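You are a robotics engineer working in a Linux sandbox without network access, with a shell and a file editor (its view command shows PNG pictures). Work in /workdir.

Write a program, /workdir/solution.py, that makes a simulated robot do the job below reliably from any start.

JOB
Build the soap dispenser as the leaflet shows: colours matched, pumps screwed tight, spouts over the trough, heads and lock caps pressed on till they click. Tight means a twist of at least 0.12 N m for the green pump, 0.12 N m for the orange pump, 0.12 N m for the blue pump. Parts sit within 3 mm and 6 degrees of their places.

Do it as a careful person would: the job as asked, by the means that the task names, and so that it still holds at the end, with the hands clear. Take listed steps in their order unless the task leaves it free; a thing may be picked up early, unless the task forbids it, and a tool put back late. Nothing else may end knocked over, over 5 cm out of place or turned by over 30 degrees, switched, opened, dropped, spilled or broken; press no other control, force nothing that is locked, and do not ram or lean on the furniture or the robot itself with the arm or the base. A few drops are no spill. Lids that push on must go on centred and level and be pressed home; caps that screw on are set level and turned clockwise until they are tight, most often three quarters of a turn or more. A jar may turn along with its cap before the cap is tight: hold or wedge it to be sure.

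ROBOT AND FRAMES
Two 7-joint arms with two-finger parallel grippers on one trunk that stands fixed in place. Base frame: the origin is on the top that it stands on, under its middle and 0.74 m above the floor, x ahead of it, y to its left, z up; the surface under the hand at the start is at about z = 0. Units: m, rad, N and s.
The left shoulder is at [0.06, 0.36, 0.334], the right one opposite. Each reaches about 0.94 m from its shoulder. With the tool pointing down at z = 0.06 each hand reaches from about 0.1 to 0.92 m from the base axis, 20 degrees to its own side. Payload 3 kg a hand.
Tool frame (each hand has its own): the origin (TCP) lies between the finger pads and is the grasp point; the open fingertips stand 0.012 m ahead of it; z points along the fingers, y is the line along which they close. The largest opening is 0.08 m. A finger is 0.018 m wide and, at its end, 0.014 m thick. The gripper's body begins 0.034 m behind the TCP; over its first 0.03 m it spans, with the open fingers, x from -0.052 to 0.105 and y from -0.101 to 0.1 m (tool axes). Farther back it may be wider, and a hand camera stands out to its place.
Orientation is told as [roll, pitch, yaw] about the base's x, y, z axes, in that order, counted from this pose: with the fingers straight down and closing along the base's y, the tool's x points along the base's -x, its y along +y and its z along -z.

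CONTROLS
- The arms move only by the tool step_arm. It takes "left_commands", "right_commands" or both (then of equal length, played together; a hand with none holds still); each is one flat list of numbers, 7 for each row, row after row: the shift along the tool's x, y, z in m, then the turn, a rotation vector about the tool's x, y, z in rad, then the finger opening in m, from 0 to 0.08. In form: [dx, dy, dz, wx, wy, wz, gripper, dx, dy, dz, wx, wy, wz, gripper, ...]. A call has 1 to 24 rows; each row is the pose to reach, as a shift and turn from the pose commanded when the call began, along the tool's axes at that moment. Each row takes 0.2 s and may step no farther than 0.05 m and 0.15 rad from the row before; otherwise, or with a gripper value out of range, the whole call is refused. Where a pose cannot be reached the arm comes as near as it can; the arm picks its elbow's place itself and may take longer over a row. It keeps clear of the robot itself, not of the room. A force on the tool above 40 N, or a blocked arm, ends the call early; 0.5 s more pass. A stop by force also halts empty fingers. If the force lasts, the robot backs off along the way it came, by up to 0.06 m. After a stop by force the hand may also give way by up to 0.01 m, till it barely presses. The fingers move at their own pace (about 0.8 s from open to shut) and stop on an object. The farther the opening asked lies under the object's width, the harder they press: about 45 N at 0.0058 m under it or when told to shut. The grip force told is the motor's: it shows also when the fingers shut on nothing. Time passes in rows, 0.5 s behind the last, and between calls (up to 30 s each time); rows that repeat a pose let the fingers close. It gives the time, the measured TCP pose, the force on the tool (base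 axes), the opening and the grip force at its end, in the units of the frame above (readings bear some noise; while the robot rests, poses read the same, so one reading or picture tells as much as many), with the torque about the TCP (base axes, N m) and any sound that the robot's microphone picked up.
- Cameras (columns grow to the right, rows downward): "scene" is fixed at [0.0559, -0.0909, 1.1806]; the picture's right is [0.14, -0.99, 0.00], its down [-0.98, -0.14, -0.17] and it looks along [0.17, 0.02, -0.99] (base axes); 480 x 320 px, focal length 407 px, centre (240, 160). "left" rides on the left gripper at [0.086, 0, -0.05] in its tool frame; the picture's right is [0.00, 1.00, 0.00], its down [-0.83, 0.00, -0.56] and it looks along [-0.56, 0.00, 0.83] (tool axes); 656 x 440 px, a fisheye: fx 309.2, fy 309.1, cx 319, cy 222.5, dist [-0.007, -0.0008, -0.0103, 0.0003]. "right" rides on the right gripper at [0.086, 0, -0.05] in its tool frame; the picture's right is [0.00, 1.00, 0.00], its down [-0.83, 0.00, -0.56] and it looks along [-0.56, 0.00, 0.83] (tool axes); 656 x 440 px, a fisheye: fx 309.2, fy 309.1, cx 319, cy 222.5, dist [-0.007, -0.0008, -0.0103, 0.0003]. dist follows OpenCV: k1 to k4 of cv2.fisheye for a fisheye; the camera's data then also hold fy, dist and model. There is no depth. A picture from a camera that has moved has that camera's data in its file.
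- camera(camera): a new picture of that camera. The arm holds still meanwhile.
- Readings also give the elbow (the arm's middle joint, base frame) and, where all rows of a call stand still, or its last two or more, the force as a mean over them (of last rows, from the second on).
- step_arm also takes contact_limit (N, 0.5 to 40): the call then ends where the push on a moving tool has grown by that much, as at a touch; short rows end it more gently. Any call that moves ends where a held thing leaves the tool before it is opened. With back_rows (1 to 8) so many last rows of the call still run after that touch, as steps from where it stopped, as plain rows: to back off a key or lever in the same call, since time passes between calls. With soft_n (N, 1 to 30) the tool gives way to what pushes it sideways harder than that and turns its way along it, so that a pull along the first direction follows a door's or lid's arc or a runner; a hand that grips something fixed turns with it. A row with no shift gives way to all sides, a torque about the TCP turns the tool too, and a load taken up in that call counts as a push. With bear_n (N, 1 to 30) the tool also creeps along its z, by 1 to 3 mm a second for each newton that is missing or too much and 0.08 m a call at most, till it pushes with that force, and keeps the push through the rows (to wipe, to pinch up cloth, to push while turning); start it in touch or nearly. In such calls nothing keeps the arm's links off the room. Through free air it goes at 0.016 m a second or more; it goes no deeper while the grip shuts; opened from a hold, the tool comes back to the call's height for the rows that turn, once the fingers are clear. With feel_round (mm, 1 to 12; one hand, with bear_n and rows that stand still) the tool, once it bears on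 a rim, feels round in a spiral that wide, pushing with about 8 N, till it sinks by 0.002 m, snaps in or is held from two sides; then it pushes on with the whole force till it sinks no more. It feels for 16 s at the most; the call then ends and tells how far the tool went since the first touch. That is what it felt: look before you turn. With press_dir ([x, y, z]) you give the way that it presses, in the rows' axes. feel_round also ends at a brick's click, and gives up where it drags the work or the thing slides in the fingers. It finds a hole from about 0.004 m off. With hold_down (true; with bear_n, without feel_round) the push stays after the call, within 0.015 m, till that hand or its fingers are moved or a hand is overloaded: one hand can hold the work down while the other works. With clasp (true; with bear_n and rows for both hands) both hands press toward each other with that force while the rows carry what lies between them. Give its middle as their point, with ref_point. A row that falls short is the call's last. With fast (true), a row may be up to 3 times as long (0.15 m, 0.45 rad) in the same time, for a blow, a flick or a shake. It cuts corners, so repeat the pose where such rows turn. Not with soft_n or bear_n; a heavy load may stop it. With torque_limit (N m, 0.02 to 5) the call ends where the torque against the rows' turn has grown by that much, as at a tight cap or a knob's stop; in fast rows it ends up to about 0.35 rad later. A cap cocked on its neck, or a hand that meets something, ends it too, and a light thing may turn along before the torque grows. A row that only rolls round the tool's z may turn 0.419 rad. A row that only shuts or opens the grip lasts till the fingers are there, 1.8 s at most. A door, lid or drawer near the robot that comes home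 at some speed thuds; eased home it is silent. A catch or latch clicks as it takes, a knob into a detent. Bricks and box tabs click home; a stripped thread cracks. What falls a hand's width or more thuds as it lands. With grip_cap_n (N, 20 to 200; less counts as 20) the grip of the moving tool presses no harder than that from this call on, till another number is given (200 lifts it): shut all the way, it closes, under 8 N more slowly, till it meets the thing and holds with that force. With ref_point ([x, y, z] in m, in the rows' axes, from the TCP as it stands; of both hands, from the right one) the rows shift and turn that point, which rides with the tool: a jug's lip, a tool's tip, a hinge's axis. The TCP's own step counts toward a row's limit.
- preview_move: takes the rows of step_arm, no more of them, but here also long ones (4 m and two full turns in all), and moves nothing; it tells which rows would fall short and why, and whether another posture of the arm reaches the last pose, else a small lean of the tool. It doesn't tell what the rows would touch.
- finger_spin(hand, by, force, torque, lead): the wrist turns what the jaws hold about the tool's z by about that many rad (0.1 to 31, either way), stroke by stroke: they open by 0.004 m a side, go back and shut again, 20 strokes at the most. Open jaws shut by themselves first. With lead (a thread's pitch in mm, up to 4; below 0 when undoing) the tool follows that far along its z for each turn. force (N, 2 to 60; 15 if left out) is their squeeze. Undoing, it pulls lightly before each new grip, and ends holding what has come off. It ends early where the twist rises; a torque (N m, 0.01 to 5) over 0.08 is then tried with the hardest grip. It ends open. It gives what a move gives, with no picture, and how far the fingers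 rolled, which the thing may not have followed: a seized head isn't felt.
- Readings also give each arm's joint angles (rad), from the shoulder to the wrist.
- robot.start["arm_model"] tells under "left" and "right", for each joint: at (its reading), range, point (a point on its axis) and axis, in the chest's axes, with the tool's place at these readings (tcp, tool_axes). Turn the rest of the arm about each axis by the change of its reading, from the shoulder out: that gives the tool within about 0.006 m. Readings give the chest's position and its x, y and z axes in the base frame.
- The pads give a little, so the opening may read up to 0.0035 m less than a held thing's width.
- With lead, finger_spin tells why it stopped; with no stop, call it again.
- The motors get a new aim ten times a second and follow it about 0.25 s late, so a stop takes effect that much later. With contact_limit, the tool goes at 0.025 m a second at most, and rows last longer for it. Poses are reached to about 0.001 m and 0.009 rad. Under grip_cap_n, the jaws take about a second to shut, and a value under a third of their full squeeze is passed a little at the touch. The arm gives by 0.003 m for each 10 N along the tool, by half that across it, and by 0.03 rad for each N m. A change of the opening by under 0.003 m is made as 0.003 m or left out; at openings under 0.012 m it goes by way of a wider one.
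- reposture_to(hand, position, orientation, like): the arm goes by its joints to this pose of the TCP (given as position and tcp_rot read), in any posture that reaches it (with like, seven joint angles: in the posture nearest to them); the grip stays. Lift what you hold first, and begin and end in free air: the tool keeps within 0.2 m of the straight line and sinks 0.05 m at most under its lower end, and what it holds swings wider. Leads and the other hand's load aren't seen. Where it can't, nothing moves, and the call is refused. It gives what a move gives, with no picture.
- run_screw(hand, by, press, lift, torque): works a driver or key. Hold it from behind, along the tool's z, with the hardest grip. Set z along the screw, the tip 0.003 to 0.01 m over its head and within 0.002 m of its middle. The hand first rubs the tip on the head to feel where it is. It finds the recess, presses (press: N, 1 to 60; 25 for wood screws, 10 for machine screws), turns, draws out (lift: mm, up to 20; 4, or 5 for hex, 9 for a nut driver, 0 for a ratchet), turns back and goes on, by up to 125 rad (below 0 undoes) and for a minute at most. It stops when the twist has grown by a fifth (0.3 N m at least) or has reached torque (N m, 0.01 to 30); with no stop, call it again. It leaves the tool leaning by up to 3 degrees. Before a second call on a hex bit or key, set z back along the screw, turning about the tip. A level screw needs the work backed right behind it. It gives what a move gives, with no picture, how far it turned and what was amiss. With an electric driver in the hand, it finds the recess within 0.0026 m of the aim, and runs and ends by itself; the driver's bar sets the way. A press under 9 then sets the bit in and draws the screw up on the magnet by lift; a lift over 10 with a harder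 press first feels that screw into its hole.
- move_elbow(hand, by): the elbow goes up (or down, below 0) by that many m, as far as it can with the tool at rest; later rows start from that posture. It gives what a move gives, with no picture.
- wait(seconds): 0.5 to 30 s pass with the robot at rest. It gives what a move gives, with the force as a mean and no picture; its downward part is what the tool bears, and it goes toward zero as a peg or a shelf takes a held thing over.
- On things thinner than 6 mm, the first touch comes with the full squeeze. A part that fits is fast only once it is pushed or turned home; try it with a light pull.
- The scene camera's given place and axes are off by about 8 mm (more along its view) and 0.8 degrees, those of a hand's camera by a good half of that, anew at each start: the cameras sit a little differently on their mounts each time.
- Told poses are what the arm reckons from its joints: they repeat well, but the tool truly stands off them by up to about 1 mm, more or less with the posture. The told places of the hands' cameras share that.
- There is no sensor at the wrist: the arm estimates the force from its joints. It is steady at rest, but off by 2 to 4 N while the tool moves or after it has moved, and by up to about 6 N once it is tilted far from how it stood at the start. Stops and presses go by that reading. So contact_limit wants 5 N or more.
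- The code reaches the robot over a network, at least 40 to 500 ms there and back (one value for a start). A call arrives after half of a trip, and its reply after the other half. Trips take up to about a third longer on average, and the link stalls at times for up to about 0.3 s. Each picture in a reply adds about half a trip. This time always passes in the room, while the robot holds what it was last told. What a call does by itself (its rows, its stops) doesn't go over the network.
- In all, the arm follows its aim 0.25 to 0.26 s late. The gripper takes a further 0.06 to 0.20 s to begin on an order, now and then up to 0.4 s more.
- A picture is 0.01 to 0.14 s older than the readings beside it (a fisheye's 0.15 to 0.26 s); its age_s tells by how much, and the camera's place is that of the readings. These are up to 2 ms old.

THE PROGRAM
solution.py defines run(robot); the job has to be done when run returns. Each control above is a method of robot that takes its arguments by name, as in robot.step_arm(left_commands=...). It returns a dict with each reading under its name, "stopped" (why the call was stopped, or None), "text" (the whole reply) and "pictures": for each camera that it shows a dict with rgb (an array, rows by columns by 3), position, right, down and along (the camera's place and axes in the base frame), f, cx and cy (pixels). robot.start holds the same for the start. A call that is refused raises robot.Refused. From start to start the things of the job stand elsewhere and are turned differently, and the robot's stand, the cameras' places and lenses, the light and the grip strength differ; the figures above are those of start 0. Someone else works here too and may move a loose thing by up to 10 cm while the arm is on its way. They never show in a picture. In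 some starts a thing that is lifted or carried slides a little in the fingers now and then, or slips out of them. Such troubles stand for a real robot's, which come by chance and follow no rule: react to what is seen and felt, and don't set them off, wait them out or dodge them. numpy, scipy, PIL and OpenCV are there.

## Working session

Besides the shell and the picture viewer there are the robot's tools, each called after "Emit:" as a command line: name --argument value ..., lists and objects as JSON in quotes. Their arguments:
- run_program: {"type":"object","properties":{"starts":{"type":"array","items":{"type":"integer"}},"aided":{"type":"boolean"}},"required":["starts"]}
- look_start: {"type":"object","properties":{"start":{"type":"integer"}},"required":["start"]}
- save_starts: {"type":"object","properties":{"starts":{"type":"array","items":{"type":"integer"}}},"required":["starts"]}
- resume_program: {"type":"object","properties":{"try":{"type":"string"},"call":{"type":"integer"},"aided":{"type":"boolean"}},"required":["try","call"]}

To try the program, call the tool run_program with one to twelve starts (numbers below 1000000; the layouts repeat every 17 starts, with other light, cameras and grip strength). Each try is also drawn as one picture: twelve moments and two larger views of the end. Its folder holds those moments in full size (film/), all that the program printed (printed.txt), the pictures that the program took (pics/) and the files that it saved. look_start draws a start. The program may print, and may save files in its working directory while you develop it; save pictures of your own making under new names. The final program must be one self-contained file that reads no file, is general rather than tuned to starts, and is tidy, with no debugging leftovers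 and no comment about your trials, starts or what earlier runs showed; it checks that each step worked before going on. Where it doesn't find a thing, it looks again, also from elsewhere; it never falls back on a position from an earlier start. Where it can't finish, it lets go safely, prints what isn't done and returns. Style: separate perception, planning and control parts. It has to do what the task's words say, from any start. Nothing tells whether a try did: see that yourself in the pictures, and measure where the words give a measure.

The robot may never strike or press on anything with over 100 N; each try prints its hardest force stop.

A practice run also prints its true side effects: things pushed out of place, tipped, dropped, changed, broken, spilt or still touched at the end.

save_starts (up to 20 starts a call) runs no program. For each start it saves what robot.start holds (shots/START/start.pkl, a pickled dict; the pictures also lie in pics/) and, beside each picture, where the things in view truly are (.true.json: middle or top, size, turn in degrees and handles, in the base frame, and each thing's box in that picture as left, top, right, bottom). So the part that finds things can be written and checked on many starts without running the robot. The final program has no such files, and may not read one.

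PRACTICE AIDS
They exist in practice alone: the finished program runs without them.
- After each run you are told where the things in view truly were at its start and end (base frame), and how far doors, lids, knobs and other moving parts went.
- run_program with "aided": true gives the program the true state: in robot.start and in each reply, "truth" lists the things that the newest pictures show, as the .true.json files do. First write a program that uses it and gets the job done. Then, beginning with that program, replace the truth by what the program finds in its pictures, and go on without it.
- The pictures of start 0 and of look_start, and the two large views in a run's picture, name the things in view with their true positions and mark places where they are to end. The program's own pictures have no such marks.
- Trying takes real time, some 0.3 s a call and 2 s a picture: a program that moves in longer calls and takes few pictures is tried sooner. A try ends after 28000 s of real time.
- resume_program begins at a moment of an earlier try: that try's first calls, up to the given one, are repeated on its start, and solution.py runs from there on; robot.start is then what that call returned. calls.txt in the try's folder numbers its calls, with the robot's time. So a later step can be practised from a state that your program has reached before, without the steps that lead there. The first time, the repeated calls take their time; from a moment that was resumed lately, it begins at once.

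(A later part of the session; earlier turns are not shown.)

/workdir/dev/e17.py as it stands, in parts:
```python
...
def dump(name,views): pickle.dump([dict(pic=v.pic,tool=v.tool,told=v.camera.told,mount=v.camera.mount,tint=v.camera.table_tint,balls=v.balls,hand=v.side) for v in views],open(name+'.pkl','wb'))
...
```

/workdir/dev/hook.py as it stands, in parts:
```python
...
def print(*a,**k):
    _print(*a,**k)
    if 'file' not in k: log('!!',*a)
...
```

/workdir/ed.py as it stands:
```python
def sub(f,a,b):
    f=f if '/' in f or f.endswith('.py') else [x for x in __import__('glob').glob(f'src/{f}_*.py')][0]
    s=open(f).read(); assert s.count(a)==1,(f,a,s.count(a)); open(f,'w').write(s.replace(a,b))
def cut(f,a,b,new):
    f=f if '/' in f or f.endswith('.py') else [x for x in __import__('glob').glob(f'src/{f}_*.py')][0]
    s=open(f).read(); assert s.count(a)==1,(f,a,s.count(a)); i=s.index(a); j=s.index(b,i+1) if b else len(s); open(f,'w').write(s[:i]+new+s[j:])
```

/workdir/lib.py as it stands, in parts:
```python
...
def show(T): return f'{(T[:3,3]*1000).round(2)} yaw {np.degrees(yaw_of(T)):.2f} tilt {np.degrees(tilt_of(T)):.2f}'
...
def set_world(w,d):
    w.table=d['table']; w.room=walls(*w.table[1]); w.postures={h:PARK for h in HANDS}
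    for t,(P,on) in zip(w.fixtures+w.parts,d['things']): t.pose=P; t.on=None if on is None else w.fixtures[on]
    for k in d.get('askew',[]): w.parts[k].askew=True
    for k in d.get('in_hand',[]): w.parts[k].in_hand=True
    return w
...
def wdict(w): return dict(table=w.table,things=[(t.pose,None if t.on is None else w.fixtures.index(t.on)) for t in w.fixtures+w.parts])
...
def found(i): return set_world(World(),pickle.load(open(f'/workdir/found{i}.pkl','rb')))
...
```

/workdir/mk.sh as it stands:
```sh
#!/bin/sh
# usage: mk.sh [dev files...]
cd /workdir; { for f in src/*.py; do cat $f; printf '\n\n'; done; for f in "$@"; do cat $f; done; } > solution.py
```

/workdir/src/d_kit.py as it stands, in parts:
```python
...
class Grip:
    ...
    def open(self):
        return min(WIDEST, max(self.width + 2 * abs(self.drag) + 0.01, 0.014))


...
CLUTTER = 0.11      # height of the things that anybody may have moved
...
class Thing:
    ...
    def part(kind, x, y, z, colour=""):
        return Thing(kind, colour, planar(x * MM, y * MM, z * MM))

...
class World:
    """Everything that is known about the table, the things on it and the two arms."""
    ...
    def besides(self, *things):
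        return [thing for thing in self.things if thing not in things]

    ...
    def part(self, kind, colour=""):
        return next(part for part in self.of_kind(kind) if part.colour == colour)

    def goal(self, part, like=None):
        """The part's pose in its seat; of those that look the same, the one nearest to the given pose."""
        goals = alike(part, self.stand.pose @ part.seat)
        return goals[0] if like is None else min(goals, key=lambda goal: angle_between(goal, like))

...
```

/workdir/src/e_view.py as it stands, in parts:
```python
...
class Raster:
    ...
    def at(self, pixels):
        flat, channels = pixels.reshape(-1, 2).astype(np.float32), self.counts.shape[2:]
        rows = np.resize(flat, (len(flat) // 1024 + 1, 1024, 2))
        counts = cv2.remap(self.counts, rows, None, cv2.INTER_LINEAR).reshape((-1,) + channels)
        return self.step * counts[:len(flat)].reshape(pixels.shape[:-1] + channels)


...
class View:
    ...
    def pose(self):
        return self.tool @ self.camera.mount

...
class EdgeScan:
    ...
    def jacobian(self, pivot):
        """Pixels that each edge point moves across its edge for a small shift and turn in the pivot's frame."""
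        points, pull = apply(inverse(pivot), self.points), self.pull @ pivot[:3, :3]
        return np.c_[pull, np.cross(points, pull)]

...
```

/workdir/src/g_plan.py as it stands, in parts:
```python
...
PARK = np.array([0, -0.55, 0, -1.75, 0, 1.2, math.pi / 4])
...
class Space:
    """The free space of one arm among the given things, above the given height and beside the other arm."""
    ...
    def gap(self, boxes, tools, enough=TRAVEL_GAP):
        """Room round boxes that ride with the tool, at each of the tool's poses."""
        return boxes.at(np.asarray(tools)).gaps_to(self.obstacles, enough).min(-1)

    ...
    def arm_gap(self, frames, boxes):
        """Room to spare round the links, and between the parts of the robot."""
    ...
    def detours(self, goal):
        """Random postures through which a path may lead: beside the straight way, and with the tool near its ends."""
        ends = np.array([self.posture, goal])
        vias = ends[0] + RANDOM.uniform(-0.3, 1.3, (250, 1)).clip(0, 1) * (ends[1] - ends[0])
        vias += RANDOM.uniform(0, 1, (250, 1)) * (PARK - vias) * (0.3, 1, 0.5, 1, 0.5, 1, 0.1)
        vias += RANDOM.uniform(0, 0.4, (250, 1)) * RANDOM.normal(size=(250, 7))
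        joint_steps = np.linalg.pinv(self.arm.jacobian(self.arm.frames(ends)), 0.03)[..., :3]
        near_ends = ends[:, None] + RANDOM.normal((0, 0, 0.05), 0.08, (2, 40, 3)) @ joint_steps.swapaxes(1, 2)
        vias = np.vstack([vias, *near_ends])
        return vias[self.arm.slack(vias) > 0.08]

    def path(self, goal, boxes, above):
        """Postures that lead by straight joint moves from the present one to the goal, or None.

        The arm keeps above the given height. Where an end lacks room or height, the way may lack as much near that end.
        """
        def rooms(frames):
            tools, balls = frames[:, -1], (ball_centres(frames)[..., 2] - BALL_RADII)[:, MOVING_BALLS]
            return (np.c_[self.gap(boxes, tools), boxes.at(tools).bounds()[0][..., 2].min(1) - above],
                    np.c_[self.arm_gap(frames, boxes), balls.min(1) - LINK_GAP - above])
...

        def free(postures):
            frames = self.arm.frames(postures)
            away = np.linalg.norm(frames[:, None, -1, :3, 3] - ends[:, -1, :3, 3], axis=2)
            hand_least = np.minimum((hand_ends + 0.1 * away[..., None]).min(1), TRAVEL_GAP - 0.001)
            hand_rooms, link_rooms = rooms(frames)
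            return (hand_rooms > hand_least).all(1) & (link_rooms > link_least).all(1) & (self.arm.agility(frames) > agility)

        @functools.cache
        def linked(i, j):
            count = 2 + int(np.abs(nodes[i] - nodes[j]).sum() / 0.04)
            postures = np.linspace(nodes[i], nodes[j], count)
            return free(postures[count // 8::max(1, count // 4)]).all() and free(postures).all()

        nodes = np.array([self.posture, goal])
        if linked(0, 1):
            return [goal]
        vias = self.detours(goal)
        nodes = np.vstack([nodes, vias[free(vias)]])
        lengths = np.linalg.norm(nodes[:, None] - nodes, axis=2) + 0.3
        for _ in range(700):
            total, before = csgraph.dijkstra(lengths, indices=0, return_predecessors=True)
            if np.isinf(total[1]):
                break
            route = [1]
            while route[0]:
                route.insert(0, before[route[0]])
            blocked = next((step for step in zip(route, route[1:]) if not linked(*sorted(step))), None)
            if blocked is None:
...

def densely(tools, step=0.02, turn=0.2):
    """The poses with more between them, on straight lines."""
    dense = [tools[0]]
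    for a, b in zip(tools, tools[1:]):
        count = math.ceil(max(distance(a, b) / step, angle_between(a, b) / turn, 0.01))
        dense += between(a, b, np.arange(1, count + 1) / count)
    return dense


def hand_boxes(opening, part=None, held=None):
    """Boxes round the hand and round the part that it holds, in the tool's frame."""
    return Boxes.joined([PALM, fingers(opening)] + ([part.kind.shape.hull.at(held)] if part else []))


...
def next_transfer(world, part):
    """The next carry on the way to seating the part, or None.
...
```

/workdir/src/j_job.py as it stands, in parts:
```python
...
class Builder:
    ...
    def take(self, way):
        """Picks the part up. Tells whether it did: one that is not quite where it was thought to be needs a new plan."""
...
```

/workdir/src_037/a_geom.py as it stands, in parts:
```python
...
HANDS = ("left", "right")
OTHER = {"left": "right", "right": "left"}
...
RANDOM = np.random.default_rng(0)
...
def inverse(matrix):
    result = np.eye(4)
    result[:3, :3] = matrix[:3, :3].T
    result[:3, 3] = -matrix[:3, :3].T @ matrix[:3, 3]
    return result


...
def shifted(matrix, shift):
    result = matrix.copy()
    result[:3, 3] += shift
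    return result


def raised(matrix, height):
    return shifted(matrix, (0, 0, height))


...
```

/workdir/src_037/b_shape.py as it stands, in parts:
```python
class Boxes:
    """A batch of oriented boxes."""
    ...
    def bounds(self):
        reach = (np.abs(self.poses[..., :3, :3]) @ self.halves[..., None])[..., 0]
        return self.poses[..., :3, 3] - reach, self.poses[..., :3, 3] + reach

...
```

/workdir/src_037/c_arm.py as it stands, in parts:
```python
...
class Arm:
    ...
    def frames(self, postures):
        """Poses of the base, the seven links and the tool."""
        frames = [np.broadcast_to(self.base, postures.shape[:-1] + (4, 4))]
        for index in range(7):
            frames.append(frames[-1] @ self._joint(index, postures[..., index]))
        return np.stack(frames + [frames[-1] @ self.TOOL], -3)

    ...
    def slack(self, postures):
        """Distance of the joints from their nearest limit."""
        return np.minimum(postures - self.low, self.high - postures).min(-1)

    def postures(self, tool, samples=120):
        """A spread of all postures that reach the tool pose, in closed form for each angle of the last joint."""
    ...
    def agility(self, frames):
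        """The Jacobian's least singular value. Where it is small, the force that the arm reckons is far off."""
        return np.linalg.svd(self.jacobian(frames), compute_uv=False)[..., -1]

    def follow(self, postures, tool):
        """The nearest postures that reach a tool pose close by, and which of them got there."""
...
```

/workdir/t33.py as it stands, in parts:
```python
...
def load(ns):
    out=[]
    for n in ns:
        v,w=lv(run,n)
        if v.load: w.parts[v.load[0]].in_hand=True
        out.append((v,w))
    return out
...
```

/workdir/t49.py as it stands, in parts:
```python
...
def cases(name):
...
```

```bash
cd /workdir && cat > t87.py <<'EOF'
from lib import *
import lib
w=found(2); w.postures={h:PARK for h in HANDS}; cases=[]
for p in w.parts:
    for k in range(4):
        T=next_transfer(w,p)
        for q,boxes,things in ((T.take.posture,hand_boxes(0.08),w.things),(T.leave.posture,hand_boxes(T.grip.width,T.part,inverse(T.grip.tool)),w.besides(T.part))):
            S=Space(w,T.hand,things); 
            if T.cost>3.5:
                fr=S.arm.frames(q[None]); print(p,T.hand,w.postures[T.hand].round(2),'->',q.round(2),show(fr[0,-1]),'gap',S.gap(boxes,fr[:,-1]),S.arm_gap(fr,boxes),'low',boxes.at(fr[0,-1]).bounds()[0][:,2].min().round(3),'agil',S.arm.agility(fr),[bool(S.path(q,boxes,a)) for a in (CLUTTER,0)],flush=True)
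                cases.append((wdict(w),T.hand,w.postures[T.hand],q,boxes.poses,boxes.halves,None if len(things)==len(w.things) else w.parts.index(T.part)))
            w.postures[T.hand]=q; w.postures[OTHER[T.hand]]=PARK
        T.part.pose=T.leave.place; T.part.on=None
        if T.seats: break
    p.pose=w.goal(p); p.on=w.stand
pickle.dump(cases,open('paths.pkl','wb'))
EOF
timeout 500 python t87.py; cat src/c_arm.py
```

```text
blue name plate left [ 0.   -0.55  0.   -1.75  0.    1.2   0.79] -> [-0.83  0.21  0.83 -2.76  2.77  3.63  1.05] [235.49 330.78  98.72] yaw 4.85 tilt 168.00 gap [0.025] [0.0457] low 0.085 agil [0.0721] [True, False]
blue name plate left [-0.83  0.21  0.83 -2.76  2.77  3.63  1.05] -> [-1.39  0.22  0.23 -2.28  0.25  2.58 -0.49] [ 293.78 -140.56  171.11] yaw 174.28 tilt 168.00 gap [0.025] [0.093] low 0.135 agil [0.2] [False, True]
green pump head right [ 0.   -0.55  0.   -1.75  0.    1.2   0.79] -> [-0.59  0.33  0.51 -2.66  2.78  3.65 -2.07] [ 241.3  -402.54   78.11] yaw 178.10 tilt 163.29 gap [0.025] [0.017] low 0.064 agil [0.1247] [False, False]
green pump head right [-0.59  0.33  0.51 -2.66  2.78  3.65 -2.07] -> [-0.7   0.05  0.55 -2.68  0.13  3.01 -2.63] [ 524.98 -432.25  155.72] yaw -0.00 tilt 163.29 gap [0.025] [0.1475] low 0.135 agil [0.0623] [False, False]
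# ======================================================================================
# Arm kinematics
# ======================================================================================

class Arm:
    """Kinematics of one seven-joint arm. Postures are arrays whose last axis holds the joint angles."""

    OFFSETS = (0, 0, 0, 0.0825, -0.0825, 0, 0.088)
    LENGTHS = (0.333, 0, 0.316, 0, 0.384, 0, 0)
    TWISTS = (0, -1, 1, 1, -1, 1, 1)
    READING_RANGE = np.array([(-2.862, -1.728, -2.862, 0.105, -2.862, -0.576, -3.647),
                              (2.862, 1.728, 2.862, 3.037, 2.862, 3.124, 2.077)])
    TOOL = planar(z=0.207, yaw=0.75 * math.pi)
    ZERO = np.array([0, 0, 0, 0, 0, math.pi, math.pi / 4])

    def __init__(self, hand):
        self.hand = hand
        self.side = 1 if hand == "left" else -1
        self.base = planar(0.06, 0.36 * self.side, 0.001)
        self.signs = np.array([-self.side, 1, -self.side, -1, -self.side, -1, -self.side])
        self.low, self.high = np.sort(self.from_readings(self.READING_RANGE), axis=0)
        self.links = [pose((a, 0, 0), (twist * math.pi / 2, 0, 0)) @ planar(z=d)
                      for a, d, twist in zip(self.OFFSETS, self.LENGTHS, self.TWISTS)]

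    def from_readings(self, readings):
        return self.signs * readings + self.ZERO

    def to_readings(self, posture):
        return self.signs * (posture - self.ZERO)

    def _joint(self, index, angles):
        turn = np.zeros(np.shape(angles) + (4, 4))
        turn[..., 0, 0] = turn[..., 1, 1] = np.cos(angles)
        turn[..., 1, 0] = np.sin(angles)
        turn[..., 0, 1] = -turn[..., 1, 0]
        turn[..., 2, 2] = turn[..., 3, 3] = 1
        return self.links[index] @ turn

    def frames(self, postures):
        """Poses of the base, the seven links and the tool."""
        frames = [np.broadcast_to(self.base, postures.shape[:-1] + (4, 4))]
        for index in range(7):
            frames.append(frames[-1] @ self._joint(index, postures[..., index]))
        return np.stack(frames + [frames[-1] @ self.TOOL], -3)

    def tool(self, postures):
        return self.frames(postures)[..., -1, :, :]

    def slack(self, postures):
        """Distance of the joints from their nearest limit."""
        return np.minimum(postures - self.low, self.high - postures).min(-1)

    def postures(self, tool, samples=120):
        """A spread of all postures that reach the tool pose, in closed form for each angle of the last joint."""
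        q7 = np.linspace(self.low[6], self.high[6], samples)
        wrist = inverse(self.base) @ tool @ inverse(self.TOOL) @ np.linalg.inv(self._joint(6, q7))
        shoulder = np.einsum("nij,ni->nj", wrist[:, :3, :3], (0, 0, self.LENGTHS[0]) - wrist[:, :3, 3])
        offset, upper, lower = self.OFFSETS[3], self.LENGTHS[2], self.LENGTHS[4]
        a, b = math.hypot(upper, offset), math.hypot(lower, offset)
        with np.errstate(invalid="ignore"):
            q4 = (np.arccos((a * a + b * b - np.sum(shoulder ** 2, 1)) / (2 * a * b)) - math.pi
                  - math.atan2(offset, upper) - math.atan2(offset, lower))
            across = offset - offset * np.cos(q4) - upper * np.sin(q4)
            along = -lower + offset * np.sin(q4) - upper * np.cos(q4)
            spread = np.arccos(along / np.hypot(shoulder[:, 0], shoulder[:, 1]))
        found = []
        for sign in (-1, 1):
            q6 = (np.arctan2(shoulder[:, 0], shoulder[:, 1]) + sign * spread) % (2 * math.pi)
            forward = shoulder[:, 0] * np.cos(q6) - shoulder[:, 1] * np.sin(q6)
            q5 = np.arctan2(shoulder[:, 2] / across, forward / across)
            forearm = self._joint(3, q4) @ self._joint(4, q5) @ self._joint(5, q6)
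            turn = wrist[:, :3, :3] @ forearm[:, :3, :3].transpose(0, 2, 1)
            for flip in (-1, 1):
                q1 = np.arctan2(flip * turn[:, 1, 2], flip * turn[:, 0, 2])
                q2 = flip * np.arccos(np.clip(turn[:, 2, 2], -1, 1))
                q3 = np.arctan2(flip * turn[:, 2, 1], -flip * turn[:, 2, 0])
                found.append(np.c_[q1, q2, q3, q4, q5, q6, q7])
        found = np.vstack(found)
        return found[self.slack(found) > 0]

    def jacobian(self, frames):
        axes, points = frames[..., 1:8, :3, 2], frames[..., 1:8, :3, 3]
        swing = np.cross(axes, frames[..., 8:, :3, 3] - points)
        return np.concatenate([swing, axes], -1).swapaxes(-1, -2)

    def agility(self, frames):
        """The Jacobian's least singular value. Where it is small, the force that the arm reckons is far off."""
        return np.linalg.svd(self.jacobian(frames), compute_uv=False)[..., -1]

    def follow(self, postures, tool):
        """The nearest postures that reach a tool pose close by, and which of them got there."""
        for _ in range(5):
            frames = self.frames(postures)
            now = frames[..., -1, :, :]
            error = np.concatenate([tool[:3, 3] - now[..., :3, 3],
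                                    np.cross(now[..., :3, :3], tool[:3, :3], axis=-2).sum(-1) / 2], -1)
            if np.abs(error).max() < 1e-5:
                break
            jacobian = self.jacobian(frames)
            square = jacobian @ jacobian.swapaxes(-1, -2) + 1e-5 * np.eye(6)
            postures = postures + (jacobian.swapaxes(-1, -2) @ np.linalg.solve(square, error[..., None]))[..., 0]
        return postures, np.abs(error).max(-1) < 1e-3


ARMS = {hand: Arm(hand) for hand in HANDS}
```

```bash
cd /workdir && cat > t88.py <<'EOF'
from lib import *
import lib
cases=pickle.load(open('paths.pkl','rb'))
for d,h,q0,q,P,H,k in cases:
    w=set_world(World(),d); w.postures[h]=q0; boxes=Boxes(P,H); S=Space(w,h,w.things if k is None else w.besides(w.parts[k]))
    Q=np.linspace(q0,q,13); fr=S.arm.frames(Q)
    if len(sys.argv)>1:
        print(' agil',S.arm.agility(fr).round(3)); print(' gap ',S.gap(boxes,fr[:,-1]).round(3)); print(' arm ',S.arm_gap(fr,boxes).round(3)); print(' low ',boxes.at(fr[:,-1]).bounds()[0][...,2].min(1).round(3))
    for a in (CLUTTER,0):
        t=time.time(); R=[S.path(q,boxes,a) for _ in range(4)]
        print(h,a,[r and len(r) for r in R],round((time.time()-t)/4,1),flush=True)
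    for r in R:
        if r: print(np.array(r).round(2)); break
EOF
timeout 550 python t88.py 1
```

```text
 agil [0.169 0.178 0.188 0.198 0.204 0.205 0.201 0.167 0.111 0.059 0.015 0.041 0.072]
 gap  [0.025 0.025 0.025 0.025 0.025 0.025 0.025 0.025 0.025 0.025 0.025 0.012 0.025]
 arm  [0.097 0.118 0.135 0.15  0.163 0.174 0.181 0.181 0.179 0.174 0.14  0.095 0.046]
 low  [0.644 0.597 0.553 0.512 0.466 0.407 0.343 0.278 0.216 0.155 0.105 0.081 0.085]
left 0.11 [2, None, None, 3] 3.6
left 0 [2, None, 3, 3] 3.7
[[-0.97 -0.25 -0.01 -2.28  2.41  3.39  0.8 ]
 [-0.83  0.21  0.83 -2.76  2.77  3.63  1.05]]
 agil [0.072 0.063 0.048 0.029 0.017 0.029 0.052 0.077 0.105 0.134 0.162 0.185 0.2  ]
 gap  [0.025 0.025 0.025 0.025 0.025 0.025 0.01  0.023 0.025 0.025 0.025 0.025 0.025]
 arm  [0.046 0.074 0.092 0.129 0.162 0.166 0.169 0.171 0.174 0.173 0.158 0.123 0.093]
 low  [0.063 0.053 0.049 0.05  0.057 0.067 0.079 0.092 0.104 0.115 0.123 0.13  0.135]
left 0.11 [None, 3, 3, None] 1.4
left 0 [None, None, None, 2] 2.1
[[-1.17 -0.56  0.43 -2.13  2.33  3.42  0.78]
 [-1.39  0.22  0.23 -2.28  0.25  2.58 -0.49]]
 agil [0.169 0.177 0.186 0.196 0.204 0.208 0.204 0.166 0.114 0.064 0.029 0.07  0.125]
 gap  [ 0.025  0.025  0.025  0.025  0.025  0.025  0.025  0.025  0.025  0.025  0.025 -0.007  0.025]
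 arm  [0.097 0.129 0.13  0.131 0.139 0.152 0.16  0.172 0.173 0.175 0.16  0.092 0.017]
 low  [0.644 0.597 0.558 0.523 0.486 0.424 0.355 0.282 0.21  0.151 0.095 0.061 0.064]
right 0.11 [None, None, None, None] 4.8
right 0 [None, None, None, None] 4.5
 agil [0.125 0.099 0.073 0.05  0.03  0.013 0.005 0.018 0.032 0.046 0.057 0.062 0.062]
 gap  [0.025 0.015 0.012 0.    0.001 0.008 0.021 0.025 0.025 0.025 0.025 0.025 0.025]
 arm  [0.017 0.051 0.078 0.101 0.134 0.14  0.142 0.144 0.145 0.146 0.147 0.147 0.147]
 low  [0.057 0.052 0.052 0.056 0.063 0.07  0.08  0.091 0.102 0.114 0.124 0.133 0.135]
right 0.11 [None, None, None, None] 1.3
right 0 [3, None, None, 3] 1.1
[[-0.8   0.4   0.31 -2.65  2.55  3.6  -2.25]
 [ 0.56 -0.51  0.27 -2.42  1.35  3.61 -2.76]
 [-0.7   0.05  0.55 -2.68  0.13  3.01 -2.63]]
```

```bash
cd /workdir && cat > e1.py <<'EOF'
from ed import *
sub('g','''        """Random postures through which a path may lead: beside the straight way, and with the tool near its ends."""''','''        """Random postures through which a path may lead: beside the straight way, near its ends and over them."""''')
sub('g','''        vias = np.vstack([vias, *near_ends])
''','''        over_ends = [self.arm.postures(raised(tool, RANDOM.uniform(0.03, 0.25)) @ pose(turn=RANDOM.normal(0, 0.15, 3)), 25)
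                     for tool in self.arm.tool(ends) for _ in range(6)]
        vias = np.vstack([vias, *near_ends, *over_ends])
''')
EOF
python e1.py; timeout 550 python t88.py
```

```text
left 0.11 [2, 2, 3, 3] 4.4
left 0 [None, None, None, None] 4.3
left 0.11 [3, None, None, None] 1.8
left 0 [3, 3, None, None] 2.4
[[-0.42 -0.17  0.82 -2.82  2.77  3.46  0.74]
 [-0.52 -0.56  0.41 -2.27  2.23  2.68  0.69]
 [-1.39  0.22  0.23 -2.28  0.25  2.58 -0.49]]
right 0.11 [None, None, None, None] 7.4
right 0 [None, 3, 3, None] 6.7
[[-0.76 -0.22 -0.28 -2.64  2.61  3.43 -1.81]
 [-0.64  0.33  0.46 -2.71  2.72  3.6  -2.1 ]
 [-0.59  0.33  0.51 -2.66  2.78  3.65 -2.07]]
right 0.11 [3, None, None, None] 1.4
right 0 [None, 4, 4, None] 1.8
[[-1.28 -0.09  0.36 -2.55  2.05  3.5  -2.26]
 [-0.91 -0.11  0.68 -2.21  0.07  3.61 -2.2 ]
 [-0.71 -0.26  0.14 -2.48  0.11  3.25 -2.72]
 [-0.7   0.05  0.55 -2.68  0.13  3.01 -2.63]]
```

```bash
cd /workdir; grep -l "stopped on its way" runs/03*/log.txt; grep -h "stopped on its way" runs/0[23]*/log.txt | cut -c1-200 | head
```

```text
runs/031_start44/log.txt
runs/033_start47/log.txt
!! blue name plate: the right arm was stopped on its way: stopped (right hand): the held thing left the tool; the commanded pose is now the measured one
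!! a view is left out: the left arm was stopped on its way: stopped (left hand): the held thing left the tool; the commanded pose is now the measured one
!! a view is left out: the right arm was stopped on its way: stopped (right hand): the held thing left the tool; the commanded pose is now the measured one
!! a view is left out: the left arm was stopped on its way: stopped (left hand): the held thing left the tool; the commanded pose is now the measured one
!! green name plate: the left arm was stopped on its way: stopped (left hand): the held thing left the tool; the commanded pose is now the measured one
!! green name plate: the left arm was stopped on its way: stopped (left hand): the held thing left the tool; the commanded pose is now the measured one
!! green name plate: the left arm was stopped on its way: stopped (left hand): the held thing left the tool; the commanded pose is now the measured one
!! a view is left out: the left arm was stopped on its way: stopped (left hand): the held thing left the tool; the commanded pose is now the measured one
!! lock bar: the left arm was stopped on its way: stopped (left hand): the held thing left the tool; the commanded pose is now the measured one
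!! green name plate the right arm was stopped on its way: stopped (right hand): the held thing left the tool; the commanded pose is now the measured one
```

```bash
cd /workdir && cp src/g_plan.py /tmp/g_prm.py && cat > e1.py <<'EOF'
from ed import *
cut('g','''        @functools.cache
        def linked(i, j):''','''def densely(''','''        def toward(start, target):
            """How far the straight move from start to the target can be followed."""
            postures = np.linspace(start, target, 2 + int(np.abs(target - start).sum() / 0.04))
            for first in range(1, len(postures), 24):
                blocked = np.flatnonzero(~free(postures[first:first + 24]))
                if len(blocked):
                    return postures[int(0.8 * (first + blocked[0] - 1))]
            return target

        def grow(tree, target):
            branch = min(tree, key=lambda branch: np.linalg.norm(branch[-1] - target))
            tree.append(branch + [toward(branch[-1], target)])
            return tree[-1][-1]

        trees, vias = ([[self.posture]], [[goal]]), self.detours(goal)
        for turn, via in enumerate([goal, *vias[free(vias)]]):
            reached = grow(trees[turn % 2], via)
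            if grow(trees[1 - turn % 2], reached) is reached:
                stops, path = trees[0][-1] + trees[1][-1][::-1], [self.posture]
                while stops:
                    last = next((index for index in range(len(stops) - 1, 0, -1) if toward(path[-1], stops[index]) is stops[index]), 0)
                    path.append(stops[last])
                    del stops[:last + 1]
                return path[1:]
        return None


''')
sub('g','''        return vias[self.arm.slack(vias) > 0.08]''','''        return RANDOM.permutation(vias[self.arm.slack(vias) > 0.08])''')
EOF
cat ed.py; python e1.py; timeout 550 python t88.py
```

```text
def sub(f,a,b):
    f=f if '/' in f or f.endswith('.py') else [x for x in __import__('glob').glob(f'src/{f}_*.py')][0]
    s=open(f).read(); assert s.count(a)==1,(f,a,s.count(a)); open(f,'w').write(s.replace(a,b))
def cut(f,a,b,new):
    f=f if '/' in f or f.endswith('.py') else [x for x in __import__('glob').glob(f'src/{f}_*.py')][0]
    s=open(f).read(); assert s.count(a)==1,(f,a,s.count(a)); i=s.index(a); j=s.index(b,i+1) if b else len(s); open(f,'w').write(s[:i]+new+s[j:])
left 0.11 [2, None, None, None] 2.1
left 0 [None, None, None, None] 2.3
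left 0.11 [None, None, None, None] 2.2
left 0 [None, None, None, None] 2.3
right 0.11 [None, None, None, None] 3.0
right 0 [None, None, None, None] 2.7
right 0.11 [None, None, None, None] 2.5
right 0 [None, None, None, None] 2.6
```

```bash
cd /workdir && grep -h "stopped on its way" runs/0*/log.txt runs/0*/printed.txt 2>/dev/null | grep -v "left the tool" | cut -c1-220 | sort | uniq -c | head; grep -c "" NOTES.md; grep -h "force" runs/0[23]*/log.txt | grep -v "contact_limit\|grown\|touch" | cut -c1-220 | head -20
```

```text
      1 !! blue name plate: the left arm was stopped on its way: out of reach
      1 !! green name plate: the left arm was stopped on its way: stopped (left hand): the force on the tool passed its limit at 40 N (the readings are from after the stop); the commanded pose is now the measured one
      1 blue name plate: the left arm was stopped on its way: out of reach
      1 green name plate: the left arm was stopped on its way: stopped (left hand): the force on the tool passed its limit at 40 N (the readings are from after the stop); the commanded pose is now the measured one
55
     t=295.6 z=14.5 F=[ 1.3 -1.2  0.3] Tz=0.02 w=0.0451  stopped in row 4 (left hand): the force on the tool changed by as much as was asked; the commanded pose now lies on the row's line, as far along as th 
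     t=340.3 z=49.9 F=[ 0.  -1.7  2.1] Tz=0.00 w=0.0029  stopped in row 6 (right hand): the force on the tool changed by as much as was asked; the commanded pose now lies on the row's line, as far along as t 
     t=378.5 z=47.0 F=[1.4 0.3 3.1] Tz=0.07 w=0.003  stopped in row 6 (right hand): the force on the tool changed by as much as was asked; the commanded pose now lies on the row's line, as far along as t 
     t=420.6 z=60.0 F=[ 1.8 -0.5 -0.1] Tz=0.04 w=0.0029  stopped in row 16 (right hand): the force on the tool changed by as much as was asked; the commanded pose now lies on the row's line, as far along as  
     t=551.5 z=40.0 F=[1.9 0.7 1.3] Tz=-0.06 w=0.0029  stopped in row 2 (right hand): the force on the tool changed by as much as was asked; the commanded pose now lies on the row's line, as far along as t 
     t=592.0 z=57.4 F=[0.2 0.3 4.7] Tz=0.09 w=0.0029  stopped in row 2 (right hand): the force on the tool changed by as much as was asked; the commanded pose now lies on the row's line, as far along as t 
     t=725.0 z=37.2 F=[ 0.2 -1.1  3.1] Tz=0.10 w=0.0029  stopped in row 2 (right hand): the force on the tool changed by as much as was asked; the commanded pose now lies on the row's line, as far along as t 
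     t=234.5 z=45.6 F=[-2.   0.9 -0.5] Tz=0.01 w=0.003  stopped in row 6 (right hand): the force on the tool changed by as much as was asked; the commanded pose now lies on the row's line, as far along as t 
     t=287.9 z=55.3 F=[-1.8  1.3  0.3] Tz=0.03 w=0.003  stopped in row 2 (right hand): the force on the tool changed by as much as was asked; the commanded pose now lies on the row's line, as far along as t 
     t=379.6 z=36.7 F=[-0.6  0.4  1. ] Tz=0.06 w=0.003  stopped in row 4 (right hand): the force on the tool changed by as much as was asked; the commanded pose now lies on the row's line, as far along as t 
     t=425.3 z=46.9 F=[-1.6 -0.4  1.1] Tz=-0.01 w=0.003  stopped in row 5 (right hand): the force on the tool changed by as much as was asked; the commanded pose now lies on the row's line, as far along as t 
     t=487.5 z=46.7 F=[-1.7  1.3  0.3] Tz=-0.04 w=0.0429  stopped in row 6 (right hand): the force on the tool changed by as much as was asked; the commanded pose now lies on the row's line, as far along as t 
     t=543.4 z=31.4 F=[-1.5  1.   0.8] Tz=-0.06 w=0.0019  stopped in row 4 (right hand): the force on the tool changed by as much as was asked; the commanded pose now lies on the row's line, as far along as t 
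     t=589.6 z=84.1 F=[-0.3 -0.1 -0.8] Tz=0.23 w=0.046  stopped in row 8 (left hand): the force on the tool changed by as much as was asked; the commanded pose now lies on the row's line, as far along as th 
     t=626.6 z=85.6 F=[ 0.5 -0.1 -0.8] Tz=0.00 w=0.046  stopped in row 8 (left hand): the force on the tool changed by as much as was asked; the commanded pose now lies on the row's line, as far along as th 
     t=667.9 z=84.2 F=[0.4 0.6 0.9] Tz=0.07 w=0.046  stopped in row 8 (left hand): the force on the tool changed by as much as was asked; the commanded pose now lies on the row's line, as far along as th 
     t=710.7 z=106.9 F=[ 0.2 -0.4  0.6] Tz=0.24 w=0.0452  stopped in row 8 (left hand): the force on the tool changed by as much as was asked; the commanded pose now lies on the row's line, as far along as th 
     t=748.5 z=118.2 F=[2.3 0.1 1. ] Tz=0.14 w=0.0179  stopped in row 6 (left hand): the force on the tool changed by as much as was asked; the commanded pose now lies on the row's line, as far along as th 
     t=793.3 z=117.0 F=[-2.3  1.6  0.3] Tz=0.15 w=0.0179  stopped in row 6 (right hand): the force on the tool changed by as much as was asked; the commanded pose now lies on the row's line, as far along as t 
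     t=836.9 z=122.4 F=[-0.5  0.2  0.1] Tz=0.06 w=0.03  stopped in row 7 (right hand): the force on the tool changed by as much as was asked; the commanded pose now lies on the row's line, as far along as t 
```

```bash
cd /workdir && f=$(grep -l "passed its limit at 40 N.*" runs/0*/log.txt | head -20); echo $f; g=$(grep -l "stopped on its way.*40 N" runs/0*/log.txt); echo $g; grep -B8 -A2 "stopped on its way.*40 N" $g | cut -c1-200; d=$(dirname $g); grep -n reposture $d/calls.txt | wc -l; grep -c . $d/calls.txt
```

```text
runs/029_start36/log.txt runs/029_start42/log.txt runs/033_start47/log.txt runs/037_start51/log.txt runs/037_start53/log.txt runs/037_start55/log.txt runs/037_start57/log.txt runs/037_start60/log.txt runs/037_start61/log.txt
runs/033_start47/log.txt
cal 8 0.83 [-5.3 1.8 -10.5|-0.3 0.2 0.3]
cal 8 0.85 [-0.8 0.1 -0.8|0.1 0.5 0.6]
locate 1 12 doubt [] moved ['leaflet[527.5 119.2 2.1|48.0 -47.8 -80.9]']
== t=169.0 cpu=53 take green name plate left grip#38 2.3+1.6+1.1 
     t=211.9 z=107.8 F=[-0.7  1.1 -2.1] Tz=0.15 w=0.0801  stopped (left hand): the force on the tool passed its limit at 40 N (the readings are from after the stop); the commanded pose is now the meas
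!! green name plate: the left arm was stopped on its way: stopped (left hand): the force on the tool passed its limit at 40 N (the readings are from after the stop); the commanded pose is now the meas
== t=211.9 recover False
locate 2 12 doubt [] moved []
357
915
```

```bash
cd /workdir && cp /tmp/g_prm.py src/g_plan.py && cat > e1.py <<'EOF'
from ed import *
sub('g','''        for _ in range(700):''','''        for _ in range(600 if above else 2500):''')
EOF
python e1.py; sed -i 's/for a in (CLUTTER,0):/for a in (0,):/; s/range(4)\]/range(6)]/; s#/4,1)#/6,1)#' t88.py; timeout 550 python t88.py
```

```text
left 0 [2, 2, 3, 3, None, 3] 6.5
[[-1.25 -0.47  0.64 -1.93  2.35  3.42  0.16]
 [-0.83  0.21  0.83 -2.76  2.77  3.63  1.05]]
left 0 [4, 4, 3, None, None, None] 4.3
[[-0.57  0.28  1.19 -2.67  2.62  3.37  1.15]
 [-0.63  0.07  1.02 -2.09  2.48  2.49  0.37]
 [-1.23  0.17  0.74 -2.44  1.3   2.46  0.07]
 [-1.39  0.22  0.23 -2.28  0.25  2.58 -0.49]]
right 0 [None, None, None, 3, None, None] 8.4
[[-0.89  0.1   0.43 -2.22  2.19  2.74 -1.75]
 [-1.01  0.31  0.27 -2.72  2.51  3.6  -2.45]
 [-0.59  0.33  0.51 -2.66  2.78  3.65 -2.07]]
right 0 [None, None, 3, None, None, None] 1.7
[[-0.77 -0.1   0.6  -2.77  0.33  3.56 -2.13]
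 [-0.52 -0.22  0.74 -2.87  0.27  2.97 -2.37]
 [-0.7   0.05  0.55 -2.68  0.13  3.01 -2.63]]
```

```bash
cd /workdir && cat > t89.py <<'EOF'
from lib import *
cases=pickle.load(open('paths.pkl','rb'))
for d,h,q0,q,P,H,k in cases[1::2]:
    w=set_world(World(),d); w.postures[h]=q0; boxes=Boxes(P,H); S=Space(w,h,w.things if k is None else w.besides(w.parts[k])); arm=S.arm
    for dirn in ((0,0,1),(0.7,0,0.7),(0.9,0,0.4)):
        p=q0[None]; T=arm.tool(q0); out=[]
        for s in np.arange(0.02,0.3,0.02):
            p,ok=arm.follow(p,shifted(T,s*np.array(dirn))); fr=arm.frames(p); out.append((arm.agility(fr)[0],S.arm_gap(fr,boxes)[0],arm.slack(p)[0],S.gap(boxes,fr[:,-1])[0]))
        print(h,dirn,p.round(2)); print(np.array(out).T.round(3))
EOF
timeout 550 python t89.py
```

```text
left (0, 0, 1) [[-0.94 -0.62  0.54 -2.51  3.33  4.51  0.13]]
[[ 0.064  0.059  0.065  0.082  0.1    0.116  0.129  0.141  0.151  0.16   0.167  0.174  0.18   0.185]
 [ 0.046  0.039  0.033  0.03   0.027  0.021  0.019  0.016  0.015  0.018  0.022  0.028  0.033  0.037]
 [-0.042 -0.186 -0.322 -0.413 -0.463 -0.489 -0.502 -0.506 -0.505 -0.559 -0.62  -0.678 -0.735 -0.79 ]
 [ 0.025  0.025  0.025  0.025  0.025  0.025  0.025  0.025  0.025  0.025  0.025  0.025  0.025  0.025]]
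left (0.7, 0, 0.7) [[-0.86  0.28  0.92 -2.    2.9   4.34  0.88]]
[[ 0.075  0.079  0.083  0.087  0.091  0.096  0.101  0.107  0.112  0.117  0.122  0.127  0.131  0.135]
 [ 0.061  0.073  0.084  0.093  0.102  0.108  0.117  0.112  0.107  0.102  0.097  0.092  0.086  0.08 ]
 [ 0.033 -0.019 -0.072 -0.124 -0.175 -0.225 -0.274 -0.324 -0.372 -0.421 -0.47  -0.519 -0.569 -0.619]
 [ 0.025  0.025  0.025  0.025  0.025  0.025  0.025  0.025  0.025  0.025  0.025  0.025  0.025  0.025]]
left (0.9, 0, 0.4) [[-0.66  0.58  0.8  -1.85  2.7   4.27  1.04]]
[[ 0.08   0.089  0.098  0.107  0.117  0.127  0.137  0.146  0.154  0.161  0.165  0.166  0.165  0.161]
 [ 0.064  0.083  0.102  0.119  0.129  0.125  0.121  0.117  0.113  0.108  0.104  0.099  0.094  0.088]
 [ 0.043 -0.004 -0.05  -0.095 -0.14  -0.185 -0.23  -0.275 -0.32  -0.365 -0.411 -0.458 -0.506 -0.554]
 [ 0.025  0.025  0.025  0.025  0.025  0.025  0.016  0.024  0.025  0.025  0.025  0.025  0.025  0.025]]
right (0, 0, 1) [[-0.79 -0.45  0.46 -2.5   3.23  4.47 -2.75]]
[[ 0.121  0.118  0.116  0.118  0.123  0.131  0.14   0.149  0.157  0.165  0.172  0.178  0.184  0.189]
 [ 0.022  0.022  0.025  0.031  0.027  0.017  0.01   0.007  0.009  0.013  0.019  0.028  0.04   0.049]
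 [ 0.016 -0.052 -0.121 -0.186 -0.241 -0.286 -0.325 -0.389 -0.451 -0.513 -0.574 -0.634 -0.692 -0.749]
 [ 0.025  0.025  0.025  0.025  0.025  0.025  0.025  0.025  0.025  0.025  0.025  0.025  0.025  0.025]]
right (0.7, 0, 0.7) [[-0.63  0.34  0.63 -1.94  2.94  4.37 -2.22]]
[[ 0.131  0.137  0.143  0.149  0.154  0.159  0.164  0.167  0.17   0.172  0.172  0.172  0.17   0.168]
 [ 0.034  0.049  0.063  0.078  0.094  0.097  0.092  0.087  0.082  0.077  0.071  0.065  0.06   0.054]
 [ 0.008 -0.047 -0.1   -0.153 -0.204 -0.255 -0.305 -0.355 -0.404 -0.453 -0.502 -0.551 -0.6   -0.65 ]
 [ 0.025  0.025  0.025  0.022  0.025  0.025  0.025  0.025  0.025  0.025  0.025  0.025  0.025  0.025]]
right (0.9, 0, 0.4) [[-0.5   0.62  0.56 -1.75  2.81  4.31 -2.13]]
[[ 0.135  0.145  0.155  0.165  0.173  0.18   0.185  0.188  0.187  0.185  0.181  0.176  0.17   0.162]
 [ 0.036  0.055  0.074  0.092  0.105  0.101  0.097  0.092  0.087  0.083  0.078  0.072  0.067  0.023]
 [ 0.015 -0.033 -0.079 -0.126 -0.171 -0.216 -0.262 -0.307 -0.352 -0.398 -0.444 -0.491 -0.539 -0.589]
 [ 0.022  0.025  0.021  0.006  0.005  0.013  0.021  0.025  0.025  0.025  0.025  0.025  0.025  0.025]]
```

```bash
cd /workdir && cat > e1.py <<'EOF'
from ed import *
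cut('g','''        joint_steps = np.linalg.pinv(''','''    def path(''','''        jacobians = self.arm.jacobian(self.arm.frames(ends))
        for steps in (np.linalg.pinv(jacobians, 0.03)[..., :3], np.linalg.pinv(jacobians[:, :3] * (np.arange(7) < 4), 0.03)):
            near_ends = ends[:, None] + RANDOM.normal((0, 0, 0.1), 0.08, (2, 40, 3)) @ steps.swapaxes(1, 2)
            vias = np.vstack([vias, *near_ends])
        return vias[self.arm.slack(vias) > np.minimum(0.08, self.arm.slack(ends).min() - 0.01)]

''')
sub('g','beside the straight way, near its ends and over them.','beside the straight way, and with the tool near its ends.')
sub('g','range(600 if above else 2500)','range(1500)')
EOF
python e1.py; sed -i 's/for a in (0,):/for a in (CLUTTER,0):/; s/^    for r in R:/    for r in R[:0]:/' t88.py; timeout 550 python t88.py
```

```text
left 0.11 [2, 2, 2, 2, 2, 2] 2.4
left 0 [2, 2, 2, 2, 2, 2] 3.1
left 0.11 [3, 3, 3, 4, 3, 3] 2.5
left 0 [3, 3, 3, 3, 3, 3] 3.8
right 0.11 [2, 2, 2, 2, 2, 2] 4.3
right 0 [2, 3, 2, 2, 2, 2] 4.8
right 0.11 [3, 3, 3, 3, 3, 3] 2.8
right 0 [3, 3, 3, 3, 3, 3] 1.8
```

```bash
cd /workdir && ./mk.sh dev/hook.py && python -c "import solution" && rm -f log.txt && cp -r src src_038
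```

```text
(no output)
```

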